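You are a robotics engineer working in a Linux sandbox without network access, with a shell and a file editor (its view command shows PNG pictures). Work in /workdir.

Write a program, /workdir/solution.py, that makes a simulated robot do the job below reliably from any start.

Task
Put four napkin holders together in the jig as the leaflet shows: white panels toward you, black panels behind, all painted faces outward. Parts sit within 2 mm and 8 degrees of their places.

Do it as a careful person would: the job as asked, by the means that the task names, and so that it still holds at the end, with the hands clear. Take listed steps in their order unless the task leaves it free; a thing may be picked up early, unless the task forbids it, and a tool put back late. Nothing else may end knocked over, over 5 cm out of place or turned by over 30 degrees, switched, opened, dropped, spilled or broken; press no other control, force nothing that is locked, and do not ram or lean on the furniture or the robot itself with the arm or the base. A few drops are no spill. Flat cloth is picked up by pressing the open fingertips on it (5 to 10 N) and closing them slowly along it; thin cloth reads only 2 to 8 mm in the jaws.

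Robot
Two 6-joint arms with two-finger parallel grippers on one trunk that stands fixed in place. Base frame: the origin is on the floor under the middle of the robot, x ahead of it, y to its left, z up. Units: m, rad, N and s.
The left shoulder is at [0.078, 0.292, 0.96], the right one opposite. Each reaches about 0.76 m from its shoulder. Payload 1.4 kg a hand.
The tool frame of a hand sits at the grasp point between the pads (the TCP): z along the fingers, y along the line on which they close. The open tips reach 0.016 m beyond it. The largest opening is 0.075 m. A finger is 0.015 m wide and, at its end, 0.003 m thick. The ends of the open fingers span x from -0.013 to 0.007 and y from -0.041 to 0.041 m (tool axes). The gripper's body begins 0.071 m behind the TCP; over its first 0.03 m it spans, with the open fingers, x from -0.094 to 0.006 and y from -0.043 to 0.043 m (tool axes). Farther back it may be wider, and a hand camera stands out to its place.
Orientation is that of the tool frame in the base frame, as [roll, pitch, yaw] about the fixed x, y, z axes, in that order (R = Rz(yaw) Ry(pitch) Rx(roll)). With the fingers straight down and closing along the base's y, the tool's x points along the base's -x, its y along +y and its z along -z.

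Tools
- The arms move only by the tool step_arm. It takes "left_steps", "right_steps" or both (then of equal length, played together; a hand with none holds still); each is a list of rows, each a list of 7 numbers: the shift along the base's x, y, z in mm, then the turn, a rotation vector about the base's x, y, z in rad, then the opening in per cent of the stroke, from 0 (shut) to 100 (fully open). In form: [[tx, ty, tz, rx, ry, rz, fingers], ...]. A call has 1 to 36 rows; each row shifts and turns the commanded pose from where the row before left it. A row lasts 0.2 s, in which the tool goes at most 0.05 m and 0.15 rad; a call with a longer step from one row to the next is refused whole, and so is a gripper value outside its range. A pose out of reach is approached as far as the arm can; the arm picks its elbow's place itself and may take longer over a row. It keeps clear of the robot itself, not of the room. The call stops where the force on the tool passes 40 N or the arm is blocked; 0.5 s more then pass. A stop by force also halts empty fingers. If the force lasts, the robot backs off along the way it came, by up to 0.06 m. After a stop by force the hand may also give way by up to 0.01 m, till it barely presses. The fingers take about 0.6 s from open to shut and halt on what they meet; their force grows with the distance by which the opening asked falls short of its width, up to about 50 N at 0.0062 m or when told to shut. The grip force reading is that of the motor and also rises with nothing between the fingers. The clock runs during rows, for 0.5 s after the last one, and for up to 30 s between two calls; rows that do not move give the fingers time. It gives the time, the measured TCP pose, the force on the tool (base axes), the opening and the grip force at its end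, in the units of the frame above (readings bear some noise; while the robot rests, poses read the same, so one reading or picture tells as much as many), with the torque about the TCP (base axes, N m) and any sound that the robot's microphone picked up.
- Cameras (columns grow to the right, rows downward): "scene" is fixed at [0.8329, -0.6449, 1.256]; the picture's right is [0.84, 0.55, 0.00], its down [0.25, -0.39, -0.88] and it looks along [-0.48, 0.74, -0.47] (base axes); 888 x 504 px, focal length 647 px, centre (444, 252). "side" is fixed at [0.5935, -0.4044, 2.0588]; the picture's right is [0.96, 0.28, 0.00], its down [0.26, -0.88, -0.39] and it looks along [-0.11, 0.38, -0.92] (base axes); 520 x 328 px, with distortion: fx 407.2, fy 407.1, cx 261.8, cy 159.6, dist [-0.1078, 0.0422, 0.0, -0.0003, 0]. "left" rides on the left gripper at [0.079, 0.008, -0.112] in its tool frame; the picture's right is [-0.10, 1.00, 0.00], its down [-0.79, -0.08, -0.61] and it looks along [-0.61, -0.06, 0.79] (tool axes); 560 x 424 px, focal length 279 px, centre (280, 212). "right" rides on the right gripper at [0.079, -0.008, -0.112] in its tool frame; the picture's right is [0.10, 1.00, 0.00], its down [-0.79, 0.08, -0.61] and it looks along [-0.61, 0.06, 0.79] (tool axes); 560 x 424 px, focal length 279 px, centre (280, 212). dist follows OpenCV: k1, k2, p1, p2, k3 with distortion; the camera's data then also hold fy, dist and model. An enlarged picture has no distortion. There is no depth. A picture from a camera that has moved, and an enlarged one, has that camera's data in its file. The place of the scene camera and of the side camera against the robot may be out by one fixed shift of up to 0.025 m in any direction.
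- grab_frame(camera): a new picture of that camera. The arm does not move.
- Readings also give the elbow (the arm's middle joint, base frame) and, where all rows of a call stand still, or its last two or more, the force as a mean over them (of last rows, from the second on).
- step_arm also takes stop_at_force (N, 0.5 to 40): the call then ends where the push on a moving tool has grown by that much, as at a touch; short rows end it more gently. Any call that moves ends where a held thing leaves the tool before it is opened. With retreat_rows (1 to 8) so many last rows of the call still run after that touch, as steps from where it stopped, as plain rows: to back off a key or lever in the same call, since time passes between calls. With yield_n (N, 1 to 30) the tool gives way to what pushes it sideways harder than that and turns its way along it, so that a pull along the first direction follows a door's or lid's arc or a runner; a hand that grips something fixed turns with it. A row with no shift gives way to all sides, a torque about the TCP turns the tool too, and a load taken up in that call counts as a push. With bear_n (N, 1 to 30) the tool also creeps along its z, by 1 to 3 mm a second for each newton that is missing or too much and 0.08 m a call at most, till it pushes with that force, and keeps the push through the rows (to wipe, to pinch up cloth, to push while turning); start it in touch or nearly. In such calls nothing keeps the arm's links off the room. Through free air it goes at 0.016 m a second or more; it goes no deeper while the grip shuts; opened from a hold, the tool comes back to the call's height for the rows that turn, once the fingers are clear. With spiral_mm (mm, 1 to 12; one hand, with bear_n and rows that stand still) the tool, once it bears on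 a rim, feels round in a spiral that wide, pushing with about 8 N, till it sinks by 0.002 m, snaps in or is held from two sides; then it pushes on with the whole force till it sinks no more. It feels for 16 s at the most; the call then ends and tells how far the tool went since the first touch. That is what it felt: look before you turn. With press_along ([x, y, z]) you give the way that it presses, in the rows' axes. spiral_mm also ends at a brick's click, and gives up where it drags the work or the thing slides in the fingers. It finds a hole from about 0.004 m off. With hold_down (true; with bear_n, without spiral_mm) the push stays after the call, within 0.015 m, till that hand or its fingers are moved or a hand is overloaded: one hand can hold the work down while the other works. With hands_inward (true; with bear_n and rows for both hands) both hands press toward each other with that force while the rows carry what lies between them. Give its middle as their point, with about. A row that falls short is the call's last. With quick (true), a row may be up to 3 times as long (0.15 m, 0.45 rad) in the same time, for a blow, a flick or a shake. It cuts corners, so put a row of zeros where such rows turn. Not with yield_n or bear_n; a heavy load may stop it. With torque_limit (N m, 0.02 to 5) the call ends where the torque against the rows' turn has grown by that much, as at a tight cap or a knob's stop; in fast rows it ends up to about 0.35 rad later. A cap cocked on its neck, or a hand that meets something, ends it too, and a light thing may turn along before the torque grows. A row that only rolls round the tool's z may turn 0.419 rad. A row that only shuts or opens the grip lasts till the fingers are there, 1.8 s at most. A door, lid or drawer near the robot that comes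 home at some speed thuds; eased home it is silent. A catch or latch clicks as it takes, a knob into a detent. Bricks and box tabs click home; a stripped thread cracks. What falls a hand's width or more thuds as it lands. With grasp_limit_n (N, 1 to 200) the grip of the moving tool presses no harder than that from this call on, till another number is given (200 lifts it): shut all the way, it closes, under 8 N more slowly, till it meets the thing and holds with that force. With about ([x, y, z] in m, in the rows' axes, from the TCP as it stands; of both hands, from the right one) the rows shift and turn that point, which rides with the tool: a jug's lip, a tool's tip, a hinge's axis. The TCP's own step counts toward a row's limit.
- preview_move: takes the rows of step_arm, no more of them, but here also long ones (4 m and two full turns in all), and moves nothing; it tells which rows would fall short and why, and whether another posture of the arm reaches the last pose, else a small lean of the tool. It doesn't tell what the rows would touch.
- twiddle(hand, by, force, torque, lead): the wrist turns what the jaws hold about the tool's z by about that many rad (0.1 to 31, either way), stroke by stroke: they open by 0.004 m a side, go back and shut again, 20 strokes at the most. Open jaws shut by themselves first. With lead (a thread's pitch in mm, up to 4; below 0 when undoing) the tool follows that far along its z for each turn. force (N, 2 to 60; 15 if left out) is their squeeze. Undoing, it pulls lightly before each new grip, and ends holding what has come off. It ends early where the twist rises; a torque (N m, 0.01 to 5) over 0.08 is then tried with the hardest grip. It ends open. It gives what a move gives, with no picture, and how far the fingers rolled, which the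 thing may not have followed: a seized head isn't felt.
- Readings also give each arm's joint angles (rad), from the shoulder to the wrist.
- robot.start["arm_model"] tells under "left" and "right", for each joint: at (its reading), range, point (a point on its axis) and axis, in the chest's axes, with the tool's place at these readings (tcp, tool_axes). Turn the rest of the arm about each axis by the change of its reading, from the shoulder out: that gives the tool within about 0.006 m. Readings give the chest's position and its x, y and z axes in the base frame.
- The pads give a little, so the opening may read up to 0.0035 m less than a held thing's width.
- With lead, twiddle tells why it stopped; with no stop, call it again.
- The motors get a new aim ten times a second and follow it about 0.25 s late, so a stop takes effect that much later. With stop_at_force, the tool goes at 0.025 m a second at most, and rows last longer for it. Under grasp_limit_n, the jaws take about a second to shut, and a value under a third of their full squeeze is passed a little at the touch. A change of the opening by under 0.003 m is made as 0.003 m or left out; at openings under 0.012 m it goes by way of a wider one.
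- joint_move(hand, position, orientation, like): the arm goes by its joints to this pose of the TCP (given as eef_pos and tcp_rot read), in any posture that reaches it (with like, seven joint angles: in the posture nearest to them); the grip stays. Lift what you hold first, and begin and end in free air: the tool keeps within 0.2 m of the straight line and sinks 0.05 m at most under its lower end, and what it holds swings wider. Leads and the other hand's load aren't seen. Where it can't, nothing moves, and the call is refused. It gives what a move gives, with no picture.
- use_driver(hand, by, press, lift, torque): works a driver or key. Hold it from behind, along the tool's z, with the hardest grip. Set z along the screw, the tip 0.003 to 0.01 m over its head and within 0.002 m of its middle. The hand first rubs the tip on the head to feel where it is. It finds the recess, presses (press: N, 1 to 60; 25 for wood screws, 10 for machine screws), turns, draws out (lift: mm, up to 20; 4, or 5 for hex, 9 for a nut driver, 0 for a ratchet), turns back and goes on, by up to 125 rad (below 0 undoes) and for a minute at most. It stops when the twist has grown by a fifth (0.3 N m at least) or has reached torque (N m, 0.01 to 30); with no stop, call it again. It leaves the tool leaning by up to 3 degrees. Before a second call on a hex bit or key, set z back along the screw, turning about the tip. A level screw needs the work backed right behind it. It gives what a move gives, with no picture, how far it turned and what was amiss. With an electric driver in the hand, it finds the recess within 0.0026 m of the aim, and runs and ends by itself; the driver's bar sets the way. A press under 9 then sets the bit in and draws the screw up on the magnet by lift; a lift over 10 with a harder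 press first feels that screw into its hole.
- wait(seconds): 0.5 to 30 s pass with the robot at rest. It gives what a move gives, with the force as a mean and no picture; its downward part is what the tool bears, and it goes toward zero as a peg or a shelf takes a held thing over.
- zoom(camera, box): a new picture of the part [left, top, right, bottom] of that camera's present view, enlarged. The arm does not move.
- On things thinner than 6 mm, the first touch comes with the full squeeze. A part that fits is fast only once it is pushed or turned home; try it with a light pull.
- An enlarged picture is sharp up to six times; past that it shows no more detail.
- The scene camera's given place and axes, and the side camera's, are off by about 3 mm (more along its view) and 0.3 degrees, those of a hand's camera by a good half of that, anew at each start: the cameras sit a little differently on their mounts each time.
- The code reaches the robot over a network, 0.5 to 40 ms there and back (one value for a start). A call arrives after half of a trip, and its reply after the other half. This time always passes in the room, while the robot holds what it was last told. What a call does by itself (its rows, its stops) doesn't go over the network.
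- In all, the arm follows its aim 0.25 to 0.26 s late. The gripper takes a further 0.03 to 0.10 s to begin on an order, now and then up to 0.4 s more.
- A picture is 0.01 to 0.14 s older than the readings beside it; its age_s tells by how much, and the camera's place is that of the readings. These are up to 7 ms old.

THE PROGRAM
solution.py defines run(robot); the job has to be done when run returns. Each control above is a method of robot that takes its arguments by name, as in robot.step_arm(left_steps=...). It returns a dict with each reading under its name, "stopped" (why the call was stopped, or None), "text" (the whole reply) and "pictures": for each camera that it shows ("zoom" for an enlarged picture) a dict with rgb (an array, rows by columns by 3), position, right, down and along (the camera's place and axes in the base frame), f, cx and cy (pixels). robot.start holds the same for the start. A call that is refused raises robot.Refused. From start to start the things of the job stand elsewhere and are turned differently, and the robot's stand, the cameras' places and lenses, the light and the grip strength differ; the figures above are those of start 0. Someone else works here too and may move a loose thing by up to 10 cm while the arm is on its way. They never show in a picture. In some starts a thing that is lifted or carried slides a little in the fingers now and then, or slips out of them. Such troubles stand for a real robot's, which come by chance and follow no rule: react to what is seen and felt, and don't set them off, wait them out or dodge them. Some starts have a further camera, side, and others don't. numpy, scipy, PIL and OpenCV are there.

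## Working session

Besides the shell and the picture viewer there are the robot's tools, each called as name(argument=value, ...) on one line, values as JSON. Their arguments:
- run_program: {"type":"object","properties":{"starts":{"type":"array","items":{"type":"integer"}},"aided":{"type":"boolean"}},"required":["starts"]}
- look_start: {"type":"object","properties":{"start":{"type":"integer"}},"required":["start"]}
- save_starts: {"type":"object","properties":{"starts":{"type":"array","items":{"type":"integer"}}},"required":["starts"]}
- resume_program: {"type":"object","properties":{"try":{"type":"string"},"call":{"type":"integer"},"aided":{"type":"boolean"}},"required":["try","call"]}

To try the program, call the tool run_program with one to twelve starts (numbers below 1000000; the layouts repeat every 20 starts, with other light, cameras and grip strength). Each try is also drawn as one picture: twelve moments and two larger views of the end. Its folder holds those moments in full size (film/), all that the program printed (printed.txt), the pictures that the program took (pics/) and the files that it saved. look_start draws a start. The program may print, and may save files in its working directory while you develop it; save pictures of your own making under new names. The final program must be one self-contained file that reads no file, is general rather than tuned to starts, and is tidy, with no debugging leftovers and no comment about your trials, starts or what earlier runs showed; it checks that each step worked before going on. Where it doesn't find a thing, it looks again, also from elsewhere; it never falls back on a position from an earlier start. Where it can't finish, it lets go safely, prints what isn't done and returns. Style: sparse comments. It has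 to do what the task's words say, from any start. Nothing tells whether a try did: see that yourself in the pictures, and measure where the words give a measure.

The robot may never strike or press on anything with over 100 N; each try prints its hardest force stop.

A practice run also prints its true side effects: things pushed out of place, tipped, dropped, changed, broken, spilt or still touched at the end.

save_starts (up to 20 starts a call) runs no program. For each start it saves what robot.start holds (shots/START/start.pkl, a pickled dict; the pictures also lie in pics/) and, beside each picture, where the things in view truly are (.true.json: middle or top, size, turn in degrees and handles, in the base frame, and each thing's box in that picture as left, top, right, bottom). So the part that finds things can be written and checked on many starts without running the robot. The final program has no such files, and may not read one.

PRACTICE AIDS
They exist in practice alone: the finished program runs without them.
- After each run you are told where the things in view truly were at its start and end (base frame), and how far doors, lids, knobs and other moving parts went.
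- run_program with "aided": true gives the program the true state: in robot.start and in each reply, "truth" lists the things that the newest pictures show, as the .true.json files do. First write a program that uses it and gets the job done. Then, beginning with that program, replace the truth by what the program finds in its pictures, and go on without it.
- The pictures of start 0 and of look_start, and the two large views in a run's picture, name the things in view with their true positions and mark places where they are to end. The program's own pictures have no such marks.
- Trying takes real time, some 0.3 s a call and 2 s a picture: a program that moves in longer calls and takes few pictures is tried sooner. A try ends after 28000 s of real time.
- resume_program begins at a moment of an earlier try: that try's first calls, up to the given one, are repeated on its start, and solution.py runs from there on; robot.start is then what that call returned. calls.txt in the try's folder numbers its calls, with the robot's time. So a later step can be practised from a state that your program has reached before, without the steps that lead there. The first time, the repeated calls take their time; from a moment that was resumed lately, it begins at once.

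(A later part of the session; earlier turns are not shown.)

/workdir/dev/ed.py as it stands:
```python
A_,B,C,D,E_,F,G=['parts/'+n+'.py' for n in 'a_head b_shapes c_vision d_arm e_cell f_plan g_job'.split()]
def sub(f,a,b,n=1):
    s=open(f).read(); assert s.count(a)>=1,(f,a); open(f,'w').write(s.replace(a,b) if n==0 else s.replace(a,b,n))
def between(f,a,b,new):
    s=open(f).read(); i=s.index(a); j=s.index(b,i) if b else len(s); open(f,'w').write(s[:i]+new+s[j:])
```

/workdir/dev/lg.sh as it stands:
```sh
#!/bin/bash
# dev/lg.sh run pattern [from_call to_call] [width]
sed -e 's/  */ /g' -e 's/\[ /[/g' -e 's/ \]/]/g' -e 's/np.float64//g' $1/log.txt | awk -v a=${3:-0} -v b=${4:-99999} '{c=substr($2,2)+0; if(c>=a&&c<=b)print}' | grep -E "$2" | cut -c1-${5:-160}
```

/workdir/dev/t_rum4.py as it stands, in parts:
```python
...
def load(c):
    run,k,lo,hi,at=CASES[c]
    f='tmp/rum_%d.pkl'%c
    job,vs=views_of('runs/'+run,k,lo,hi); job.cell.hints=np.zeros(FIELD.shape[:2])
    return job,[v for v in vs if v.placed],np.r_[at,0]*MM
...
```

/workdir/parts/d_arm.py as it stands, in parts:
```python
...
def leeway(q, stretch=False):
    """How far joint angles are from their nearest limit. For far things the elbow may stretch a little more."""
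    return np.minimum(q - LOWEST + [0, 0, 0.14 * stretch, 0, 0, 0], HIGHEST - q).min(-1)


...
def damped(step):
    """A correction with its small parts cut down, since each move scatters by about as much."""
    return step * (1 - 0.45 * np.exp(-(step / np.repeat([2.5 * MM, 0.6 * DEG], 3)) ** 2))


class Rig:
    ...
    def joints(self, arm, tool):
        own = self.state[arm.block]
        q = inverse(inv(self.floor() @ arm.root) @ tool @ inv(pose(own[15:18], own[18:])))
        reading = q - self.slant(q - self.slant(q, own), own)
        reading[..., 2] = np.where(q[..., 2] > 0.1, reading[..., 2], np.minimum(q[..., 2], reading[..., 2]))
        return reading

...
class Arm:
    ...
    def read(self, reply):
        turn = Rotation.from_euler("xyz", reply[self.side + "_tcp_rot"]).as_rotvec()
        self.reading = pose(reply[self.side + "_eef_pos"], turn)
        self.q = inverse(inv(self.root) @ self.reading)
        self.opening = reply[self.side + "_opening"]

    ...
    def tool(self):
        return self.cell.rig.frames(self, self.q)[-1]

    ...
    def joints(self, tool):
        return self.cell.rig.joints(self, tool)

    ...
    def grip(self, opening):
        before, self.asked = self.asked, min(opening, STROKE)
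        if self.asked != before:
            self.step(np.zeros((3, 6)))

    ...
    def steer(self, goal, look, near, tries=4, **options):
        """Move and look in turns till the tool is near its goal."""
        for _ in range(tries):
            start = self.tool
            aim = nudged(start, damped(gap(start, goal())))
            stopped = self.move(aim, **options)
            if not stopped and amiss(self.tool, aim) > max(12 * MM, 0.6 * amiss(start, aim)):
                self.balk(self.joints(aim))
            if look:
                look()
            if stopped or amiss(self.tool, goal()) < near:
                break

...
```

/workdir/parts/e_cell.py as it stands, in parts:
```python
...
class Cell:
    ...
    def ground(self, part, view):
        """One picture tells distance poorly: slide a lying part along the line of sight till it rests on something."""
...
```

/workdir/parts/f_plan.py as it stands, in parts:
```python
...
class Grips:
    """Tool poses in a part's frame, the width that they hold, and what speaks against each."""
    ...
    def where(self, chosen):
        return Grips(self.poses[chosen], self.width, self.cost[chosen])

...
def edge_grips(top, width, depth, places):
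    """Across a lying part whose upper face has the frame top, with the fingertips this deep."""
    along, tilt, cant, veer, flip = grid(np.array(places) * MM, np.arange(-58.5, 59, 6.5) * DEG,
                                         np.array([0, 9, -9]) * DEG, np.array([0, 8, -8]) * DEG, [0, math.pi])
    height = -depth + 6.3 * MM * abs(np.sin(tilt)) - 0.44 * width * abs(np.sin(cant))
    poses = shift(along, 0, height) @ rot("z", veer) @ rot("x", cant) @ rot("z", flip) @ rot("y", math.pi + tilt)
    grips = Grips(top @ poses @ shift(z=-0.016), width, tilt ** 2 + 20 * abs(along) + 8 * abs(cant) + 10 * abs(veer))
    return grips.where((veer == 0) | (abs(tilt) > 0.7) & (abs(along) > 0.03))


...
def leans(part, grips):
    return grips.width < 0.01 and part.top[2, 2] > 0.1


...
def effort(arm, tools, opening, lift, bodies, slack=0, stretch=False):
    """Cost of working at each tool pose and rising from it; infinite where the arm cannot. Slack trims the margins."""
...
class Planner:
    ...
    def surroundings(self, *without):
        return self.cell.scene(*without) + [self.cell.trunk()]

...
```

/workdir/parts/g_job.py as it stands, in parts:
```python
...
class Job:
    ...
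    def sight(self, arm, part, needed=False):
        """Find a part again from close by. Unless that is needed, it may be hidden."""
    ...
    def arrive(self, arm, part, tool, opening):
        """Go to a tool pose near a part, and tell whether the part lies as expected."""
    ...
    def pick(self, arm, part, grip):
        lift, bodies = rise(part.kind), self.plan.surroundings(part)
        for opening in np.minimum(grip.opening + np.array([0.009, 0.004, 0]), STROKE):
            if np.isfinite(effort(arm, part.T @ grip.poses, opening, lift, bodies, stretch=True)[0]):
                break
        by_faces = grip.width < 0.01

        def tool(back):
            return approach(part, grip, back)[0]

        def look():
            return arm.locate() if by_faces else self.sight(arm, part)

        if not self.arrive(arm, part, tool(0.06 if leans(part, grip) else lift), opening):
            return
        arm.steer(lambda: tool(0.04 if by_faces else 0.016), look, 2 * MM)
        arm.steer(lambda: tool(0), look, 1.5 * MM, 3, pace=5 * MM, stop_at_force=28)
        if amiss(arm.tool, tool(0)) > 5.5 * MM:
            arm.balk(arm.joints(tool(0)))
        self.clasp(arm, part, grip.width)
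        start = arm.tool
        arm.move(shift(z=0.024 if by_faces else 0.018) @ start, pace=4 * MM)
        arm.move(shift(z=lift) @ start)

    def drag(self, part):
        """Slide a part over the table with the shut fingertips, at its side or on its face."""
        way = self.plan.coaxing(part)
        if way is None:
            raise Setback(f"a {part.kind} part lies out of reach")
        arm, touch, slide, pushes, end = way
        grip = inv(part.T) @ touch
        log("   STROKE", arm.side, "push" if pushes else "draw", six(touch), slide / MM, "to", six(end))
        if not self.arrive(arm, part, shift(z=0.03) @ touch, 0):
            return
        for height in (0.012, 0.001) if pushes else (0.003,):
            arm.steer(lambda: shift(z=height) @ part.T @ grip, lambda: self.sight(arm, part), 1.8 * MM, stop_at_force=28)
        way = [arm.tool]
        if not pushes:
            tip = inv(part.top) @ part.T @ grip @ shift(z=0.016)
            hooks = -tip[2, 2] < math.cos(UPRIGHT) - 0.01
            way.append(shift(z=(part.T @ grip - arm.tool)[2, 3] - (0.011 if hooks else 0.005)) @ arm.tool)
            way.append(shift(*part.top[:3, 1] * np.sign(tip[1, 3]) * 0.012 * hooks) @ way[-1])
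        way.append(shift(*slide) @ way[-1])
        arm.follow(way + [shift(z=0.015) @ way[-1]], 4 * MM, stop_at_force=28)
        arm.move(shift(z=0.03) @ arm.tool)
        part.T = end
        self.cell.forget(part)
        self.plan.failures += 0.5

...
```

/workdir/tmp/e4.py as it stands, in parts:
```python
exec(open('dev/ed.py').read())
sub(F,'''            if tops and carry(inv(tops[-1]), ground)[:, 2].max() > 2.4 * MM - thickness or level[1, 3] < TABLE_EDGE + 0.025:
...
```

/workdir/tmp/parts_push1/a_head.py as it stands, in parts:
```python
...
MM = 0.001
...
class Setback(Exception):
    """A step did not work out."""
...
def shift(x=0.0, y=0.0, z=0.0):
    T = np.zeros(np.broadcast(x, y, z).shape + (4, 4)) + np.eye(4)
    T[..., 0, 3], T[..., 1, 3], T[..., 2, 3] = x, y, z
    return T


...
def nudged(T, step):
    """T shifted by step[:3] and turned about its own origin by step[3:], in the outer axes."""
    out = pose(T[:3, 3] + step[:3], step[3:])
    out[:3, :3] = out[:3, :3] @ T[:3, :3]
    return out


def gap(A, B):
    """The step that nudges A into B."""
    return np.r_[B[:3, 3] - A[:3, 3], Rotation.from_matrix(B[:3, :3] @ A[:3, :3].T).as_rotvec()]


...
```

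```bash
cd /workdir && cat parts/c_vision.py
```

```text
# ---------------------------------------------------------------- fitting shapes to pictures

HUES = np.float32(2.2 * np.eye(3) - 0.5)


class View:
    """A picture, its lens and the camera's pose."""

    def __init__(self, picture):
        self.rgb = np.ascontiguousarray(picture["rgb"][..., :3], np.float32)
        self.size = np.array(self.rgb.shape[1::-1])
        self.f = picture["f"]
        self.centre = np.array([picture["cx"], picture["cy"]]) - 0.5
        axes = np.array([picture[k] for k in ("right", "down", "along")]).T
        self.stated = pose(picture["position"], Rotation.from_matrix(axes).as_rotvec())
        self.T = self.stated
        self.covers = []

    def project(self, points):
        local = (np.asarray(points) - self.T[:3, 3]) @ self.T[:3, :3]
        depth = local[..., 2]
        return self.centre + self.f * local[..., :2] / np.maximum(depth, 1e-3)[..., None], depth

    def rays(self, pixels):
        flat = (pixels - self.centre) / self.f
        return flat @ self.T[:3, :2].T + self.T[:3, 2]

    def box(self, points, least=100):
        """The part of the picture, in its own proportions, that holds these points."""
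        pixels = np.clip(self.project(points)[0], 0, self.size)
        extent = self.size * np.clip((np.ptp(pixels, axis=0) / self.size).max() * 1.15, least / self.size[0], 1)
        corner = np.clip((pixels.min(0) + pixels.max(0) - extent) / 2, 0, self.size - extent)
        return np.r_[corner, corner + extent]

    def holds(self, pixels, margin=0):
        return np.all((pixels >= margin) & (pixels <= self.size - 1 - margin), axis=-1)

    def sample(self, pixels, blur=0.0):
        image = cv2.GaussianBlur(self.rgb, (0, 0), blur) if blur else self.rgb
        return cv2.remap(image, pixels.astype(np.float32), None, cv2.INTER_LINEAR, borderMode=cv2.BORDER_REPLICATE)

    def cast(self, pixels, bodies):
        """Depth, colour and index of the body that each pixel meets first."""
        flat = pixels.reshape(-1, 2)
        rays = self.rays(flat)
        depth = np.where(rays[:, 2] < 0, self.T[2, 3] / np.maximum(-rays[:, 2], 1e-9), 1e9)
        colour = np.tile(np.float32(GREEN), (len(flat), 1))
        owner = np.full(len(flat), -1)
        for index, body in enumerate(bodies):
            eye = carry(inv(body.T), self.T[:3, 3])
            for solid in body.solids:
                corners, ahead = self.project(carry(body.T, solid.corners))
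                if ahead.max() <= 0:
                    continue
                near = np.arange(len(flat))
                if ahead.min() > 1e-3:
                    low, high = corners.min(0), corners.max(0)
                    if np.any(high < -50) or np.any(low > self.size + 50):
                        continue
                    x, y = flat.T
                    near = np.flatnonzero((x >= low[0]) & (x <= high[0]) & (y >= low[1]) & (y <= high[1]))
                normals = body.T[:3, :3] @ solid.normals.T
                slope = rays[near] @ normals
                reach = (solid.offsets - solid.normals @ eye) / np.where(slope == 0, 1e-12, slope)
                entry = np.where(slope < 0, reach, -np.inf)
                first = entry.max(1)
                hit = (first > 0) & (first < depth[near]) & (first <= np.where(slope >= 0, reach, np.inf).min(1))
                depth[near[hit]] = first[hit]
                light = SHADE + (1 - SHADE) * np.maximum(normals[2, :, None], 0)
                colour[near[hit]] = (light * solid.colours)[entry[hit].argmax(1)]
                owner[near[hit]] = index
        shape = pixels.shape[:-1]
        return depth.reshape(shape), colour.reshape(*shape, 3), owner.reshape(shape)

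    def shows(self, points, bodies, slack=1 * MM):
        pixels, depth = self.project(points)
        free = self.cast(pixels, bodies + self.covers)[0] > depth - slack
        return free & self.holds(pixels) & (depth > 0.02)


def outline(view, body, spacing):
    """Points on the edges of a body that face the camera, and the edges' directions."""
    points, tangents = [np.zeros((0, 3))], [np.zeros((0, 3))]
    eye = carry(inv(body.T), view.T[:3, 3])
    for solid in body.solids:
        if not len(solid.edges):
            continue
        facing = solid.normals @ eye > solid.offsets
        edges = solid.edges[facing[solid.edges[:, 2]] | facing[solid.edges[:, 3]]]
        corners = carry(body.T, solid.corners)
        pixels, depth = view.project(corners)
        for a, b in edges[:, :2]:
            length = min(norm(pixels[a] - pixels[b]), 3000)
            if max(depth[a], depth[b]) > 0.02 and length > 7:
                count = max(1, round(length / spacing))
                share = (np.arange(count) + 0.5) / count
                points.append(corners[a] + share[:, None] * (corners[b] - corners[a]))
                tangents.append(np.tile(corners[b] - corners[a], (count, 1)))
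    return np.vstack(points), np.vstack(tangents)


class Edges:
    """Visible edge points of some bodies, with how well the picture matches at each sideways slip."""

    def __init__(self, view, targets, scene, reach, spacing=9):
        self.view = view
        step = max(0.5, reach / 20)
        found = [outline(view, body, spacing) for body in targets]
        points, tangents = (np.vstack(part) for part in zip(*found))
        seen = view.shows(points, scene, 0.4 * MM) & view.holds(view.project(points)[0], 5)
        points, tangents = points[seen], tangents[seen]
        pixels = view.project(points)[0]
        along = view.project(points + 1e-4 * tangents / norm(tangents, axis=1)[:, None])[0] - pixels
        along /= norm(along, axis=1)[:, None] + 1e-12
        across = along[:, ::-1] * [1, -1]

        window = np.hanning(18)[1:-1]
        line = pixels[:, None] + across[:, None] * (np.arange(-8, 9) * step)[:, None]
        _, colour, owner = view.cast(line, scene + view.covers)
        expected = np.diff(gaussian_filter1d(colour @ HUES, 1.6, axis=1, mode="nearest"), axis=1)
        power = np.einsum("nkc,k->n", expected ** 2, window)
        keep = (power > 150) & np.all(owner < len(scene), axis=1)
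        self.points, self.pixels, self.across = points[keep], pixels[keep], across[keep]

        count = int(np.ceil(reach / step))
        self.step, self.slips = step, np.arange(-count, count + 1) * step
        self.match = self.strength = np.zeros((0, len(self.slips)))
        if not keep.any():
            return
        line = self.pixels[:, None] + self.across[:, None] * (np.arange(-8 - count, 9 + count) * step)[:, None]
        sideways = along[keep][:, None] * 2
        profile = view.sample(np.vstack([line - sideways, line, line + sideways]), 1.2 * step)
        profile = np.diff(profile.reshape(3, *line.shape[:2], 3).mean(0) @ HUES, axis=1)
        frames = np.lib.stride_tricks.sliding_window_view(profile, 16, axis=1)
        unit = expected[keep] * window[:, None] / np.sqrt(power[keep])[:, None, None]
        self.strength = np.einsum("nsck,nkc->ns", frames, unit)
        energy = np.einsum("nsck,k->ns", frames ** 2, window)
        self.match = self.strength / np.sqrt(energy + 12 + 0.02 * power[keep, None])

    def jacobian(self, pivot):
        """Sideways slip of each point, in pixels, for a nudge about the pivot."""
        view = self.view
        depth = view.project(self.points)[1]
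        axial = np.einsum("nk,nk->n", self.across, self.pixels - view.centre)
        pull = (view.f * self.across @ view.T[:3, :2].T - axial[:, None] * view.T[:3, 2]) / depth[:, None]
        return np.hstack([pull, np.cross(self.points - pivot, pull)])

    def peaks(self):
        """The best slip of each point and its weight."""
        middle = self.strength[:, 1:-1]
        summit = (middle >= self.strength[:, :-2]) & (middle > self.strength[:, 2:])
        merit = np.where(summit, self.match[:, 1:-1] - 0.2 * (self.slips[1:-1] / self.slips[-1]) ** 2, -1)
        best = merit.argmax(1) + 1
        rows = np.arange(len(best))
        low, top, high = (self.strength[rows, best + k] for k in (-1, 0, 1))
        fine = np.clip(0.5 * (high - low) / np.maximum(2 * top - low - high, 1e-9), -0.5, 0.5)
        weight = np.clip((self.match[rows, best] - 0.4) / 0.4, 0, 1) * summit[rows, best - 1]
        return self.slips[best] + fine * self.step, weight


def vote(sets, pivot, prior):
    """The nudge within the prior that most edge points agree on."""
    root = np.linalg.cholesky(prior + 1e-14 * np.eye(6))
    J = np.vstack([e.jacobian(pivot) / e.step for e in sets]) @ root
    table = np.vstack([np.clip(e.match, 0, None) ** 2 for e in sets])
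    table = np.pad(table, ((0, 0), (1, 1)))
    pick = np.linspace(0, len(J) - 1, min(len(J), 300)).astype(int)
    J, table = np.float32(J[pick]), table[pick]
    _, gains, axes = np.linalg.svd(J / math.sqrt(len(J)), full_matrices=False)
    middles = np.arange(len(J)) * table.shape[1] + table.shape[1] // 2

    def best(tries, width, count):
        wide = np.float32(gaussian_filter1d(maximum_filter1d(table, width, axis=1), width / 3, axis=1))
        slips = np.clip(np.rint(np.float32(tries) @ J.T), -(table.shape[1] // 2), table.shape[1] // 2)
        score = wide.ravel()[slips.astype(np.int32) + middles].mean(1) - 0.002 * (tries ** 2).sum(1)
        return tries[np.argsort(-score)[:count]]

    count = int(np.clip(40 * np.prod(np.maximum(gains, 1)), 1000, 20000))
    tries = best(random.normal(size=(count, 6)) * np.minimum(1.3, gains) @ axes, 5, 60)
    for width in (5, 5, 3, 3, 3, 3, 1, 1, 1):
        jitter = random.normal(size=(15 * len(tries), 6)) * np.minimum(0.7, 0.25 * (width + 0.5) / gains) @ axes
        tries = best(np.vstack([tries, np.repeat(tries, 15, axis=0) + jitter]), width, 20 + 8 * width)
    return root @ tries[0]


class Fit:
    """Outcome of a fit: how many of the visible edge points agree, and what they pin down."""

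    def __init__(self, count=0, total=0, information=None):
        self.count, self.total, self.share, self.information = count, total, count / max(total, 1), information


def fit(views, targets, scene, mover, put, prior, spacing):
    """Align the targets' edges with the pictures by giving the mover, a body or a view, new poses through put."""
    start, sense = mover.T, -1 if mover in views else 1
    sets = [Edges(view, targets, scene, 2, 2 * spacing) for view in views]
    J = np.vstack([e.jacobian(start[:3, 3]) for e in sets])
    if len(J) < 6:
        return Fit()
    doubt = np.percentile(np.sqrt(np.einsum("ni,ij,nj->n", J, prior, J)), 80)
    for scale in (1, 0.3):
        if doubt * scale > (1.5 if scale == 1 else 2.5):
            sets = [Edges(view, targets, scene, np.clip(3 * doubt * scale, 8, 70), 1.3 * spacing) for view in views]
            if sum(len(e.points) for e in sets) < 6:
                return Fit()
            put(nudged(mover.T, sense * vote(sets, mover.T[:3, 3], prior * scale ** 2)))
    stiffness = inv(prior)
    for reach in (8, 5, 3) if doubt > 6 else (5, 3):
        sets = [Edges(view, targets, scene, reach, spacing) for view in views]
        J = sense * np.vstack([e.jacobian(mover.T[:3, 3]) for e in sets])
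        if len(J) < 6:
            return Fit()
        slip, merit = (np.concatenate(part) for part in zip(*(e.peaks() for e in sets)))
        step = np.zeros(6)
        for width in np.geomspace(reach / 2, 0.5, 8):
            weight = merit / (1 + ((slip - J @ step) / width) ** 2) ** 2
            weight /= 0.5 ** 2 + weight.sum() * 0.06 ** 2
            information = J.T @ (J * weight[:, None])
            step = np.linalg.solve(information + stiffness, J.T @ (weight * slip) - stiffness @ gap(start, mover.T))
        put(nudged(mover.T, step))
    good = (abs(slip - J @ step) < np.maximum(1.0, 0.2 * MM * norm(J[:, :3], axis=1))) & (merit > 0.3)
    return Fit(good.sum(), len(good), information)


def fit_body(views, body, scene, prior):
    scene = scene if body in scene else scene + [body]
    return fit(views, [body], scene, body, lambda T: setattr(body, "T", T), prior, 6)


def fit_camera(view, targets, scene, prior):
    """Correct the camera's pose. What rides with the camera goes along."""
    def put(T):
        for cover in view.covers:
            if cover.rides:
                cover.T = T @ inv(view.T) @ cover.T
        view.T = T

    return fit([view], targets, scene, view, put, prior, 9)
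```

```bash
cd /workdir && python3 - <<'E'
import cv2,numpy as np
d='runs/042_start142/'
def crop(n,x0,y0,x1,y1,S=3):
    i=cv2.imread(d+'o%03d.jpg'%n)[y0:y1,x0:x1]; i=(255*(i/255.)**0.6).astype(np.uint8); return cv2.resize(i,(840,630),interpolation=cv2.INTER_CUBIC)
cv2.imwrite('v/m.png',np.vstack([np.hstack([crop(87,250,0,560,232),crop(93,250,100,560,332)]),np.hstack([crop(90,250,100,560,332),crop(99,250,0,560,232)])]))
E
```

```text
(no output)
```

View /workdir/v/m.png

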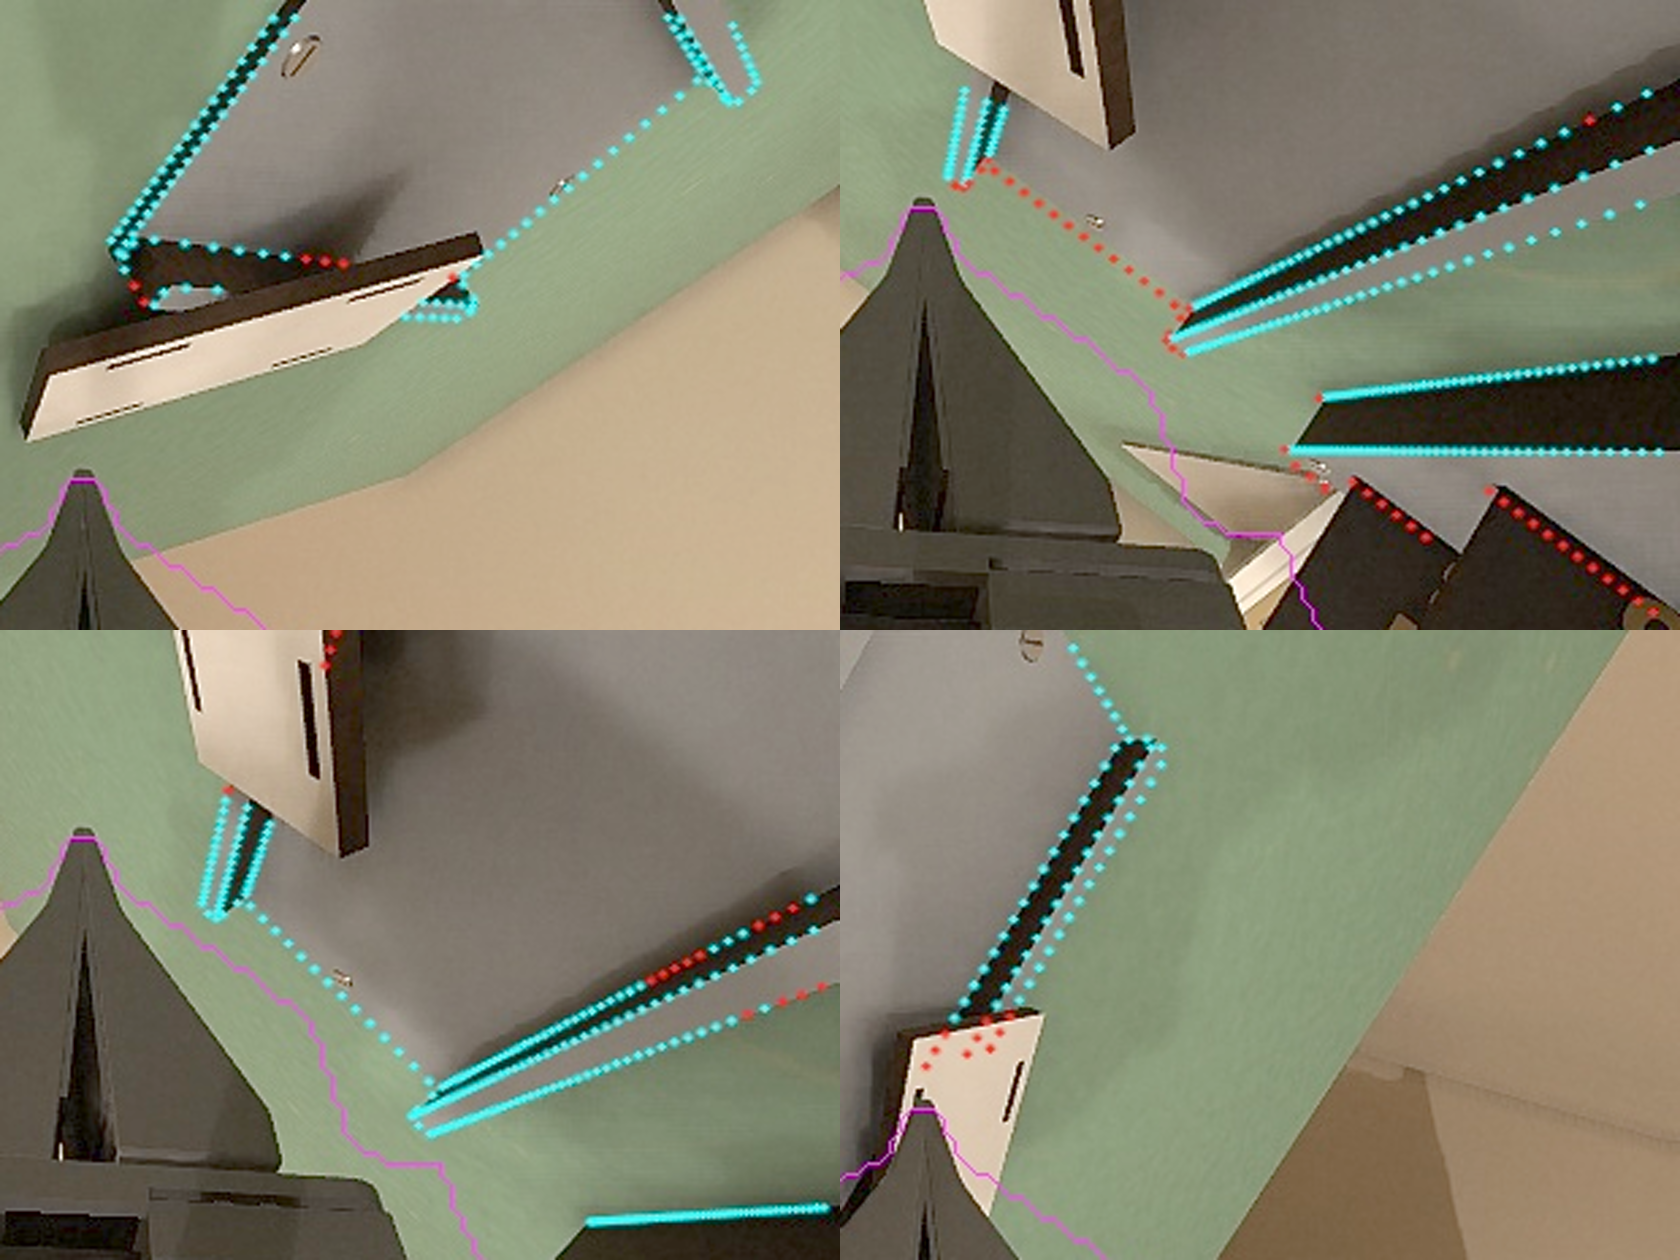

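```bash
cd /workdir && sed -n '/ c103 DRAG/,/ c120 CHOOSE/p' runs/042_start142/log.txt | grep -v "CHECKPOINT" | cut -c1-190 | head -24; echo; dev/lg.sh runs/042_start154 "CHOOSE|STROKE|SETB|STOP" | cut -c1-200;  sed -n '/ c50 PICK/,/SETBACK/p' runs/042_start154/log.txt | grep -v "CHECKPOINT" | cut -c1-170 | head -30
```

```text
 313.4 c103 DRAG base
 313.4 c103    STROKE right push [ 377.81  -11.46   36.01 -117.82   74.79   -0.23] [ 43.82 -71.66  -0.  ] to [478.12 -88.51   5.5    0.     0.   158.73]
 324.6 c104   r 11 cmd [-24.6  -7.3  -0.3 -13.6   4.5  10. ] got [-29.1 -11.8   5.7 -12.5   4.9  10.7] F [-4. -5.  2.] open 0.0 
 325.6 c105   r 2 cmd [-0.  -0.8 -2.7 -0.5  0.3 -0. ] got [-1.2 -0.9 -3.6 -0.7  0.4  0. ] F [-3. -5.  1.] open 0.0 
 325.6 c106   cam r106 0.96 188 [-1.18  1.4   0.83 -0.21 -0.18  0.03] o106
 325.6 c107   fit base ['r107z'] 0.95 312 moved [-0.13  2.38  1.75 -0.43  0.86  0.59] at [429.1  -46.3   19.93  17.44   9.25 121.98] o107
 325.6 c107   fit base ['r107z'] 0.90 292 moved [-0.54  0.41  0.2   0.3  -0.29 -0.08] at [429.32 -44.46  18.38  17.31   8.75 121.97] o108
 327.3 c108   r 2 cmd [  3.6   3.2 -15.3   0.3   0.4   0.2] got [  1.9   1.3 -18.8  -0.1   0.5  -0. ] F [-3. -3. -1.] open 0.0 {'stop_at_force': 28}
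 327.3 c109   fit base ['r109z'] 0.91 281 moved [ 4.75  2.62  7.55 -0.   -0.68 -0.42] at [434.07 -41.83  25.92  16.59   8.28 121.64] o109
 329.3 c110   STOP stopped in row 3 (right hand): the force on the tool passed its limit at 40 N (the readings are from after the stop); the commanded pose is now the me
 329.3 c110   r 5 cmd [17.  19.1 57.7  5.6 -4.4 -0.1] got [-0.2 -1.6 -1.3 -0.6  0.3  0.3] F [ 5.  6. -1.] open 0.0 {'stop_at_force': 28}
 329.3 c111   fit base ['r111z'] 0.91 262 moved [ 0.18 -2.37 -5.88 -1.04  0.74 -0.09] at [434.25 -44.21  20.05  16.77   9.79 121.32] o110
 330.8 c112   STOP stopped in row 2 (right hand): the force on the tool passed its limit at 40 N (the readings are from after the stop); the commanded pose is now the me
 330.8 c112   r 4 cmd [17.  17.7 41.5  5.3 -3.9 -0.4] got [ 4.5  5.1  9.6  1.7 -1.1  0.1] F [ 4.  6. -0.] open 0.0 {'stop_at_force': 28}
 330.8 c113   fit base ['r113z'] 0.91 286 moved [-1.43 -0.78 -2.68 -0.39  0.36  0.1 ] at [432.82 -44.99  17.37  16.92  10.44 121.32] o111
 336.9 c114   r 27 cmd [ 40.5 -78.3  14.7  -0.6  -0.7  -0. ] got [ 45.5 -70.6  17.7   0.4  -0.2  -0.3] F [ 6.  5. -1.] open 0.0 {'stop_at_force': 28}
 337.9 c115   r 2 cmd [ 0.3  0.3 29.5 -0.   0.   0. ] got [ 0.3 -0.  29.9  0.1  0.   0.2] F [ 4.  4. -1.] open 0.0 
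 337.9 c116   cam s116 0.80 265 [ 0.68 -5.06 -4.69  0.13 -0.12  0.2 ] o112
 347.1 c118   r 39 cmd [ -34.3  -15.2   46.4   58.7   94.  -140.5] got [ -37.5  -13.6   54.5   58.3   80.6 -148.4] F [-0.  0.  1.] open 0.0 
 348.0 c119   r 2 cmd [ 1.4 -0.4 -1.9  0.1  0.5 -0.4] got [ 2.1 -1.2 -2.5  0.2  0.5 -0.8] F [-4. -5. -0.] open 0.0 
 348.0 c120   cam r120 0.78 125 [-2.6   4.1  -0.57  0.37 -0.06  0.29] o113
 348.0 c120   fit base ['r120'] 0.00 0 moved [0. 0. 0. 0. 0. 0.] at [-105.82   58.48   21.6    -0.02    0.01  109.21] o114
 348.0 c120   fit base ['r120'] 0.00 0 moved [0. 0. 0. 0. 0. 0.] at [-105.82   58.48   21.6    -0.02    0.01  109.21] o115
 348.0 c120   fit base ['r120'] 1.00 120 moved [ 0.08  0.55  0.49 -0.31 -0.51 -0.01] at [ 279.19 -153.62    6.     -0.68   -0.09  100.55] o116

 65.9 c23 CHOOSE base [467.3 -17.35 5.37 -0.01 -0.02 86.2] [(-35.2)] ('right', array([-57.3 , 1.59, 11.01, 9.39, 134.23, -3.94]), array([24.76]))
 83.7 c35 SETBACK the right hand did not get the base part
 85.4 c36 CHOOSE base [466.52 -17.73 6.03 -0.19 -0.2 85.97] [(-35.2)] ('right', array([-57.3 , 1.59, 11.01, 9.39, 134.23, -3.94]), array([24.84]))
 88.6 c41 SETBACK a base part is no longer where it was
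 97.5 c45 CHOOSE base [479.26 -0.97 11.79 0. -0. 111.29] [(40.3)] None
 97.5 c45 STROKE right push [489.13 -68.46 15.92 62.46 137.76 54.96] [-8.72 22.36 0.] to [474.42 13.46 5.5 -0. -0. 105.01]
 114.8 c50 CHOOSE base [479.03 -0.38 5.67 -0.16 -0.27 111.44] [(50.2)] None
 114.8 c50 STROKE right draw [471.21 -40.46 21.93 36.5 138.98 51.16] [-18.75 -106.36 0.] to [461.66 -98.86 5.5 0. 0. 111.44]
 142.2 c67 CHOOSE base [464.37 -21.61 5.38 -0.01 -0.02 105.99] [(59.6)] None
 142.2 c67 STROKE right draw [451.47 -58.89 22.14 -127.13 46.15 1.97] [25.7 -145.75 0.] to [488.68 -159.48 5.5 -0. -0. 105.99]
 181.1 c82 CHOOSE base [465.48 -158.34 5.37 -0.01 -0.01 127.43] [(51.6)] None
 181.1 c82 STROKE right draw [469.76 -194.12 23.95 38.61 152.73 29.3] [-108. 0. 0.] to [365.48 -158.34 5.5 0. 0. 127.43]
 210.1 c95 CHOOSE base [359.54 -161.52 5.59 -0.02 -0.01 120.09] [(-39.4)] ('right', array([-9.34, 0. , 12.49, 0. , 160.5 , 0.]), array([20.63]))
```

```bash
cd /workdir && sed -n '/ c23 PICK/,/ c41 SETBACK/p' runs/042_start154/log.txt | grep -v "CHECKPOINT" | cut -c1-170 | head -32; echo;  sed -n '/ c45 CHOOSE/,/SETBACK/p' runs/042_start151/log.txt | grep -v "CHECKPOINT" | cut -c1-170 | head -32
```

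```text
  65.9 c23 PICK right base 
  68.2 c24   r 3 cmd [0. 0. 0. 0. 0. 0.] got [-0.   0.4 -0.3 -0.2  0.1  0. ] F [ 0.  2. -0.] open 65.0 
  76.6 c26   r 37 cmd [  75.2   -3.3 -117.7   -9.3  -61.2  102.5] got [  75.5   -4.2 -118.   -16.5  -61.8  100.8] F [0. 1. 1.] open 65.0 
  77.5 c27   r 2 cmd [ 0.7 -0.   0.4  0.   0.1  0.2] got [ 0.1 -0.2 -0.2  0.1 -0.   0.2] F [-6. -6.  1.] open 65.0 
  77.5 c28   cam r28 0.98 194 [-0.71  1.38  1.21  0.17  0.07  0.24] o065
  77.5 c29   fit base ['r29z'] 0.81 199 moved [-0.2  -0.67 -0.22 -0.03 -0.14 -0.24] at [467.1  -18.02   5.15  -0.14  -0.1   85.95] o066
  77.5 c29   fit base ['r29z'] 0.81 198 moved [ 0.05  0.25 -0.13 -0.03 -0.07  0.02] at [467.07 -18.39   5.28  -0.07  -0.03  85.97] o067
  79.1 c30   r 3 cmd [  0.7  -1.8 -30.2  -0.1   0.   -0.2] got [  1.3  -2.  -28.8  -0.1   0.1  -0.2] F [ 2.  2. -0.] open 65.0 
  79.1 c31   fit base ['r31z'] 0.77 162 moved [-0.1   0.84  1.13  0.08 -0.21  0.  ] at [466.97 -17.55   6.41  -0.17  -0.26  85.98] o068
  80.5 c32   r 4 cmd [ -0.2   0.3 -16.4   0.   -0.1  -0.1] got [ -0.    0.4 -16.7  -0.   -0.   -0. ] F [-1. -1.  1.] open 65.0 {'stop_at_force': 28}
  80.5 c33   fit base ['r33z'] 0.75 150 moved [-0.45 -0.18 -0.38 -0.05  0.02 -0.01] at [466.52 -17.73   6.03  -0.19  -0.2   85.97] o069
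  82.1 c34   r 3 cmd [0. 0. 0. 0. 0. 0.] got [ 0.2  1.1  0.4  0.1 -0.1  0. ] F [-1. -1.  0.] open 0.0 
  83.7 c35   r 3 cmd [0. 0. 0. 0. 0. 0.] got [-1.8  0.6 -0.3  0.1  0.5  0.3] F [-2. -2.  0.] open 65.5 
  83.7 c35 SETBACK the right hand did not get the base part
  85.4 c36   r 6 cmd [-0.  -0.  44.9 -0.   0.  -0. ] got [ 1.4 -1.  41.9 -0.2 -0.2 -0.1] F [ 2.  2. -1.] open 65.5 
  85.4 c36 CHOOSE base [466.52 -17.73   6.03  -0.19  -0.2   85.97] [np.float64(-35.2)] ('right', array([-57.3 ,   1.59,  11.01,   9.39, 134.23,  -3.94]), array([24.84]))
  85.4 c36 PICK right base 
  86.7 c37   r 3 cmd [0. 0. 0. 0. 0. 0.] got [-0.9 -0.3  0.7  0.1 -0.2  0. ] F [-1. -1. -0.] open 70.6 
  87.7 c38   r 2 cmd [ 0.2 -0.3  2.3 -0.2 -0.2 -0.4] got [ 1.3 -0.2  4.7 -0.2 -0.2 -0.3] F [-3. -5. -0.] open 70.6 
  88.6 c39   r 2 cmd [-1.1 -0.1 -2.4  0.  -0.  -0.1] got [-2.3 -1.  -5.1 -0.4  0.4  0. ] F [ 3.  4. -0.] open 70.6 
  88.6 c40   cam r40 0.99 185 [ 1.61 -1.76 -0.94  0.09  0.01  0.  ] o070
  88.6 c41   fit base ['r41z'] 0.15 39 moved [ 0.56  0.8   5.02 -0.59 -6.01  6.27] at [467.08 -16.94  11.05  -5.24  -4.67  92.15] o071
  88.6 c41   fit base ['r41z'] 0.48 129 moved [11.68 12.36  1.93 -0.17 -1.73 22.29] at [478.2   -5.38   7.96  -1.67  -1.58 108.25] o072
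  88.6 c41 SETBACK a base part is no longer where it was

 184.7 c45 CHOOSE base [396.91  39.2   16.62 -11.22 -13.22  82.8 ] [np.float64(-32.8)] ('right', array([-57.55,  -0.15,   7.43,  13.75, 133.27,   6.6 ]), array([27.16]))
 184.7 c45 PICK right base 
 194.6 c47   l 40 cmd [-254.1  -61.   157.5   45.5   22.3  -85.5] got [-253.3  -57.4  156.3   40.8   19.2  -87.8] F [ 0. -1. -2.] open 74.9 
 195.8 c48   l 2 cmd [-2.   0.  -0.8  0.4  0.2 -0.5] got [-1.9 -1.1 -1.   0.7  0.1 -0.7] F [0. 2. 1.] open 74.9 
 197.1 c49   r 3 cmd [0. 0. 0. 0. 0. 0.] got [-0.5  0.8 -0.1 -0.  -0.   0.1] F [1. 0. 1.] open 70.1 
 207.9 c51   r 48 cmd [ 226.8  424.2 -231.1   26.8  -28.6   50.1] got [ 231.7  420.4 -235.2   26.6  -27.9   49.6] F [-4. -3.  1.] open 70.1 
 208.8 c52   r 2 cmd [-0.2  2.  -1.8 -0.  -0.5  0.5] got [-0.7  3.  -3.   0.2 -0.5  0.5] F [-3. -3.  0.] open 70.1 
 208.8 c53   cam r53 0.99 176 [ 0.56 -0.95  0.92  0.17  0.05 -0.04] o124
 208.8 c54   fit base ['r54z'] 0.79 189 moved [ 0.16 -0.1   0.51 -0.14 -0.11 -0.25] at [397.08  39.1   17.13 -11.44 -13.17  82.57] o125
 208.8 c54   fit base ['r54z'] 0.79 190 moved [-0.1  -0.83  0.25  0.07 -0.    0.01] at [397.26  39.83  16.87 -11.39 -13.23  82.56] o126
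 210.5 c55   r 2 cmd [ -0.1   0.4 -28.7  -0.3  -0.   -0.1] got [ -0.7   1.4 -28.7  -0.4  -0.1  -0. ] F [-4. -6.  2.] open 70.1 
 210.5 c56   fit base ['r56z'] 0.76 156 moved [-0.22 -0.84 -0.26 -0.11  0.03  0.01] at [397.04  38.99  16.62 -11.46 -13.12  82.59] o127
 212.0 c57   r 4 cmd [  0.2  -1.2 -16.1  -0.    0.   -0.1] got [ -0.   -1.3 -15.7   0.1  -0.   -0. ] F [-4. -6.  2.] open 70.1 {'stop_at_force': 28}
 212.0 c58   fit base ['r58z'] 0.76 144 moved [ 0.44 -0.89 -0.3  -0.05  0.09  0.03] at [397.48  38.1   16.31 -11.43 -13.01  82.63] o128
 213.1 c59   r 1 cmd [ 0.4 -0.9 -0.4 -0.1  0.1 -0.1] got [ 1.   0.6  1.  -0.2 -0.1 -0. ] F [4. 4. 1.] open 70.1 {'stop_at_force': 28}
 213.1 c60   fit base ['r60z'] 0.76 144 moved [ 0.56  0.21  1.13  0.04 -0.13 -0.06] at [398.04  38.3   17.44 -11.51 -13.14  82.56] o129
 213.9 c61   r 1 cmd [ 0.1 -1.2 -0.3  0.   0.  -0.1] got [ 0.6 -0.7 -0.1  0.2 -0.2 -0.1] F [4. 2. 1.] open 70.1 {'stop_at_force': 28}
 213.9 c62   fit base ['r62z'] 0.75 142 moved [ 0.74 -0.27 -0.25  0.02  0.01 -0.09] at [398.77  38.03  17.2  -11.49 -13.14  82.47] o130
 215.7 c63   r 3 cmd [0. 0. 0. 0. 0. 0.] got [17.3 -3.9  5.3  0.3 -3.9 -1.7] F [ 8.  1. -1.] open 6.7 
 217.2 c64   r 3 cmd [0. 0. 0. 0. 0. 0.] got [-14.9   2.   -5.1  -0.5   3.2   1.6] F [-1. -2.  1.] open 69.8 
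 217.2 c64 SETBACK the right hand did not get the base part
```

```bash
cd /workdir && for s in 148 157 155 152 159 151; do echo == $s; dev/lg.sh runs/042_start$s "CHOOSE|STROKE|SETB|STOP" | cut -c1-170; done
```

```text
== 148
 80.2 c27 CHOOSE base [342.78 76.31 18.69 15.96 19.35 77.82] [(-34.5)] ('right', array([-59.51, 1.9 , 9.03, 8.48, 121.27, -4.75]), array([25.52]))
== 157
 76.0 c24 CHOOSE base [403.57 2.32 18.56 -13.43 -10.91 106.24] [(-37.9)] ('right', array([-53.41, 0. , 11.01, 0. , 134.5 , 0.]), array([22.05]))
== 155
 65.9 c22 CHOOSE base [425.51 -86.27 10.68 16.13 -10.25 155.15] [(40.3)] None
 65.9 c22 STROKE right push [401.32 -37.85 25.95 -55.47 121.21 15.62] [-34.69 -76.5 -0.] to [426.55 -113.16 5.5 0. 0. -144.7]
 85.3 c27 CHOOSE base [428.18 -90.95 17.34 19.36 -3.95 155.96] [(40.1)] None
 85.3 c27 STROKE right push [404.94 -44.98 32.02 -63.21 115.04 -0.03] [-24.98 -58.92 -0.] to [427.83 -114.26 5.5 0. -0. -155.5]
 119.4 c50 CHOOSE base [438.38 -109.65 5.52 0.01 -0. 13.57] [(-38.1)] ('right', array([-56.07, 0. , 11.7 , 0. , 141. , 0.]), array([21.94]))
== 152
 97.4 c33 CHOOSE base [445.68 -41.72 14.82 17.08 -0.28 177.75] [(40.0)] None
 97.4 c33 STROKE right push [471.41 -85.7 13.15 63.06 122.67 54.3] [1.21 47.98 0.] to [440.81 -23.81 15.97 -13.88 4.32 -144.95]
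 135.8 c50 CHOOSE base [444.22 -20.42 16.06 2.9 10.05 25.99] [(-37.5)] ('right', array([-59.64, 0. , 9.03, 0. , 121.5 , 0.]), array([22.52]))
 148.6 c56 CHOOSE base [435.65 -24.3 17.11 2.13 11.19 25.91] [(-37.4)] ('right', array([-41.64, 0. , 9.03, 0. , 121.5 , 0.]), array([22.55]))
 153.1 c61 CHOOSE base [444.92 -20.1 15.6 2.3 10.41 26.07] [(-37.6)] ('right', array([-59.64, 0. , 9.03, 0. , 121.5 , 0.]), array([22.43]))
== 159
 84.5 c27 CHOOSE base [452.79 19.31 13.72 10.83 6.1 114.12] [(40.1)] None
 84.5 c27 STROKE right draw [450.44 -23.82 28.57 -127.64 25.83 -18.13] [-54. -93.53 0.] to [402.79 -67.29 18.22 -12.93 -8.89 113.51]
 137.4 c50 CHOOSE base [454. 17.65 13.31 10.85 6.96 111.33] [(44.9)] None
 137.4 c50 STROKE right draw [442.57 -21.86 28.86 -110.6 54.08 0.05] [-54. -93.53 0.] to [404. -68.96 18.33 -13.35 -10.34 110.67]
 172.7 c64 CHOOSE base [456.27 17.76 13.05 10.84 6.8 110.3] [(43.7)] None
 172.7 c64 STROKE right draw [445.59 -22.44 28.84 -112.37 51.45 5.88] [-98. -169.74 0.] to [362.27 -145.05 5.5 -0. 0. 110.3]
 214.2 c83 CHOOSE base [456.27 17.17 13.22 10.27 7.33 108.97] [(52.5)] None
 214.2 c83 STROKE right draw [444.56 -22.74 29.37 -109.5 55.61 5.2] [6.25 -35.45 0.] to [461.13 -10.4 5.5 -0. 0. 109.02]
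 244.3 c101 CHOOSE base [456. 16.51 12.37 7.79 -5.35 107.54] [(44.5)] None
 244.3 c101 STROKE right draw [443.08 -23.05 23.57 67.96 123. 52.66] [6.25 -35.45 0.] to [460.87 -11.07 5.5 -0. 0. 107.72]
 272.4 c116 CHOOSE base [461.47 -10.67 5.49 -0.01 -0.02 98.86] [(54.5)] None
 272.4 c116 STROKE right draw [443.65 -47.13 21.62 -110.02 65.4 0.95] [25.7 -145.75 0.] to [485.78 -148.54 5.5 -0. 0. 98.86]
 308.5 c129 CHOOSE base [467.87 -141.93 5.37 0.01 -0. 117.55] [(56.4)] None
 308.5 c129 STROKE right draw [462.04 -175.8 23.52 -130.57 67.2 -1.78] [-148. 0. 0.] to [327.87 -141.93 5.5 0. -0. 117.55]
 337.4 c144 CHOOSE base [338.06 -149.85 5.49 0.01 -0.01 92.96] [(-38.3)] ('right', array([17.93, 0. , 11.7 , 0. , 141. , 0.]), array([21.71]))
== 151
 184.7 c45 CHOOSE base [396.91 39.2 16.62 -11.22 -13.22 82.8] [(-32.8)] ('right', array([-57.55, -0.15, 7.43, 13.75, 133.27, 6.6]), array([27.16]))
 217.2 c64 SETBACK the right hand did not get the base part
 218.9 c65 CHOOSE base [398.77 38.03 17.2 -11.49 -13.14 82.47] [(-33.2)] ('right', array([-47.3 , 1.59, 11.01, 9.39, 134.23, -3.94]), array([26.78]))
 221.8 c69 SETBACK a base part is no longer where it was
 229.9 c73 CHOOSE base [422.49 49.42 19.07 18.96 13.07 108.73] [(52.7)] None
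 229.9 c73 STROKE right draw [419.19 7.16 35.83 -131.09 20.05 -14.85] [-18.75 -106.36 0.] to [405.13 -49.06 18.61 -13.82 -10.23 108.19]
 266.1 c90 CHOOSE base [423.59 48.64 18.72 18.81 14.11 105.43] [(41.3)] None
 266.1 c90 STROKE right draw [413.71 7.96 36.69 -112.84 52.72 17.51] [-34.04 -193.02 0.] to [390.94 -136.5 7. 1.63 -1.24 105.71]
 327.2 c112 CHOOSE base [424.87 41.08 18.39 19.11 14.17 104.45] [(61.4)] None
 327.2 c112 STROKE right draw [419.48 -1.69 35.19 -127.6 27.92 -11.4] [-34.04 -193.02 0.] to [392.22 -144.07 5.5 0. -0. 104.75]
 359.7 c126 CHOOSE base [425.5 49.81 11.59 17.81 9.7 104.] [(47.9)] None
 359.7 c126 STROKE right draw [411.28 11.91 28.34 -106.61 67.97 3.46] [40. -69.28 0.] to [461.5 -12.55 5.5 -0. -0. 103.93]
 369.6 c130 CHOOSE base [425.57 44.37 18.15 18.46 14.15 103.09] [(44.4)] None
 369.6 c130 STROKE right draw [413.51 4.9 36.74 -109.22 62.14 13.83] [-34.04 -193.02 0.] to [392.93 -140.77 5.5 0. 0. 103.44]
 399.5 c142 CHOOSE base [413.69 26.93 20.51 0. -0.03 96.94] [(41.3)] None
 399.5 c142 STROKE right draw [394.38 -7.45 37.04 70.06 145.96 67.65] [-25.7 -145.75 0.] to [389.38 -110.94 7.49 1.65 -1.89 96.92]
 443.9 c162 CHOOSE base [405.02 23.24 18.15 -19.61 -18.62 88.64] [(85.2)] None
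 443.9 c162 STROKE right draw [381.03 -7.93 27.65 58.67 140.72 60.86] [9.72 -55.15 0.] to [413.36 -24.03 20.4 -0. 0. 89.99]
 469.2 c175 CHOOSE base [404.56 2.93 18.17 -17.3 -15.64 93.29] [(-37.9)] ('right', array([-53.41, 0. , 11.01, 0. , 134.5 , 0.]), array([22.13]))
```

```bash
cd /workdir && python3 - <<'E'
exec(open('dev/ed.py').read())
sub(F,'''    grips = Grips(top @ poses @ shift(z=-0.016), width, tilt ** 2 + 20 * abs(along) + 8 * abs(cant) + 10 * abs(veer))
    return grips.where((veer == 0) | (abs(tilt) > 0.7) & (abs(along) > 0.03))''','''    outmost = abs(along) + width / 2 * abs(veer)
    cost = tilt ** 2 + 20 * abs(along) + 8 * abs(cant) + 10 * abs(veer) + 500 * np.maximum(outmost - 0.042, 0)
    fits = (outmost < 0.047) & ((veer == 0) | (abs(tilt) > 0.7) & (abs(along) > 0.03))
    return Grips(top @ poses @ shift(z=-0.016), width, cost).where(fits)''')
sub(D,'''            aim = nudged(start, damped(gap(start, goal())))
''','''            aim = nudged(start, damped(gap(start, goal())))
            if leeway(self.joints(aim), stretch=True) < -0.15:
                raise Setback(f"the {self.side} arm does not reach")
''')
sub(G,'''        if not self.arrive(arm, part, tool(0.06 if leans(part, grip) else lift), opening):
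            return
''','''        as_planned = self.arrive(arm, part, tool(0.06 if leans(part, grip) else lift), opening)
        if not as_planned and np.isinf(effort(arm, part.T @ grip.poses, opening, lift, bodies, 1, stretch=True)[0]):
            return
''')
sub(G,'''        if not self.arrive(arm, part, shift(z=0.03) @ touch, 0):
            return
        for height in (0.012, 0.001) if pushes else (0.003,):
            arm.steer(lambda: shift(z=height) @ part.T @ grip, lambda: self.sight(arm, part), 1.8 * MM, stop_at_force=28)
''','''
        def look():
            self.cell.ground(part, self.sight(arm, part))

        as_planned = self.arrive(arm, part, shift(z=0.03) @ touch, 0)
        if not as_planned and np.isinf(effort(arm, part.T @ grip[None], 0, 0.03, self.plan.surroundings(part), 1.5, True)[0]):
            return
        for height in (0.012, 0.001) if pushes else (0.003,):
            arm.steer(lambda: shift(z=height) @ part.T @ grip, look, 1.8 * MM, stop_at_force=28)
''')
E
cat dev/t_coax.py; python3 -c "
import pickle
s=pickle.load(open('shots/2/start.pkl','rb'))
for j in s['arm_model']['right']['joints'] if 'joints' in s['arm_model']['right'] else s['arm_model']['right']: print(j['range'] if isinstance(j,dict) else j)
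"
```

```text
import sys; ARG=sys.argv[1:]
exec(open('dev/t_top.py').read().split("if __name__=='__main__':\n  ims")[0].replace('ARG=sys.argv[1:]; ',''))
ims=[]
for s in map(int,ARG):
    job=setup(s%20,s); cell=job.cell
    p=max(cell.loose('base'),key=lambda p:p.T[0,3]) if s%20 not in(1,7,18) else min(cell.loose('base'),key=lambda p:-p.T[1,3]+p.T[0,3]*.2)
    t=time.time(); f=job.plan.fetch(p,job.steps[0]); t1=time.time()-t
    if f:
        g=f[1].poses[0]; print(s,'grip x%.0f cant %.0f veer %.0f slant %.0f elbow %.2f cost %.1f'%(carry(g,[0,0,.016])[0]/MM,np.degrees(np.arcsin(abs(g[2,1]))),np.degrees(np.arcsin(abs(g[0,1]))),np.degrees(np.arccos(-g[2,2])),f[0].joints(p.T@g)[2],f[1].cost[0]),'%.1fs'%t1)
    t=time.time(); w=job.plan.coaxing(p); t=time.time()-t
    marks=[]
    if w:
        arm,T,slide,pushes,end=w; tip=carry(T,[0,0,.016]); marks=[(tip,tip+slide)]
        print(s,arm.side,'push' if pushes else 'draw','tip',(tip/MM).round(),'slant %.0f'%np.degrees(np.arccos(-T[2,2])),'elbow %.2f'%arm.joints(T)[2],'slide',(slide/MM).round(),'end',six(end)[:3].round(),'tilt %.0f'%np.degrees(np.arccos(end[2,2])),'now %.0f value %.0f'%(job.plan.prospect(p,p.T),job.plan.prospect(p,end)),'%.1fs'%t,flush=True)
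        cell.parts.append(Part('base',end))
    else: print(s,'none')
    im=top(cell,p,marks,c=p.T[:2,3]); cv2.putText(im,str(s),(10,30),0,1,(0,0,0),2); ims.append(im)
ims+=[ims[0]*0]*(-len(ims)%3)
cv2.imwrite('v/m.png',np.vstack([np.hstack(ims[k:k+3]) for k in range(0,len(ims),3)]))
at
range
point
axis
slides
tcp
tool_axes
```

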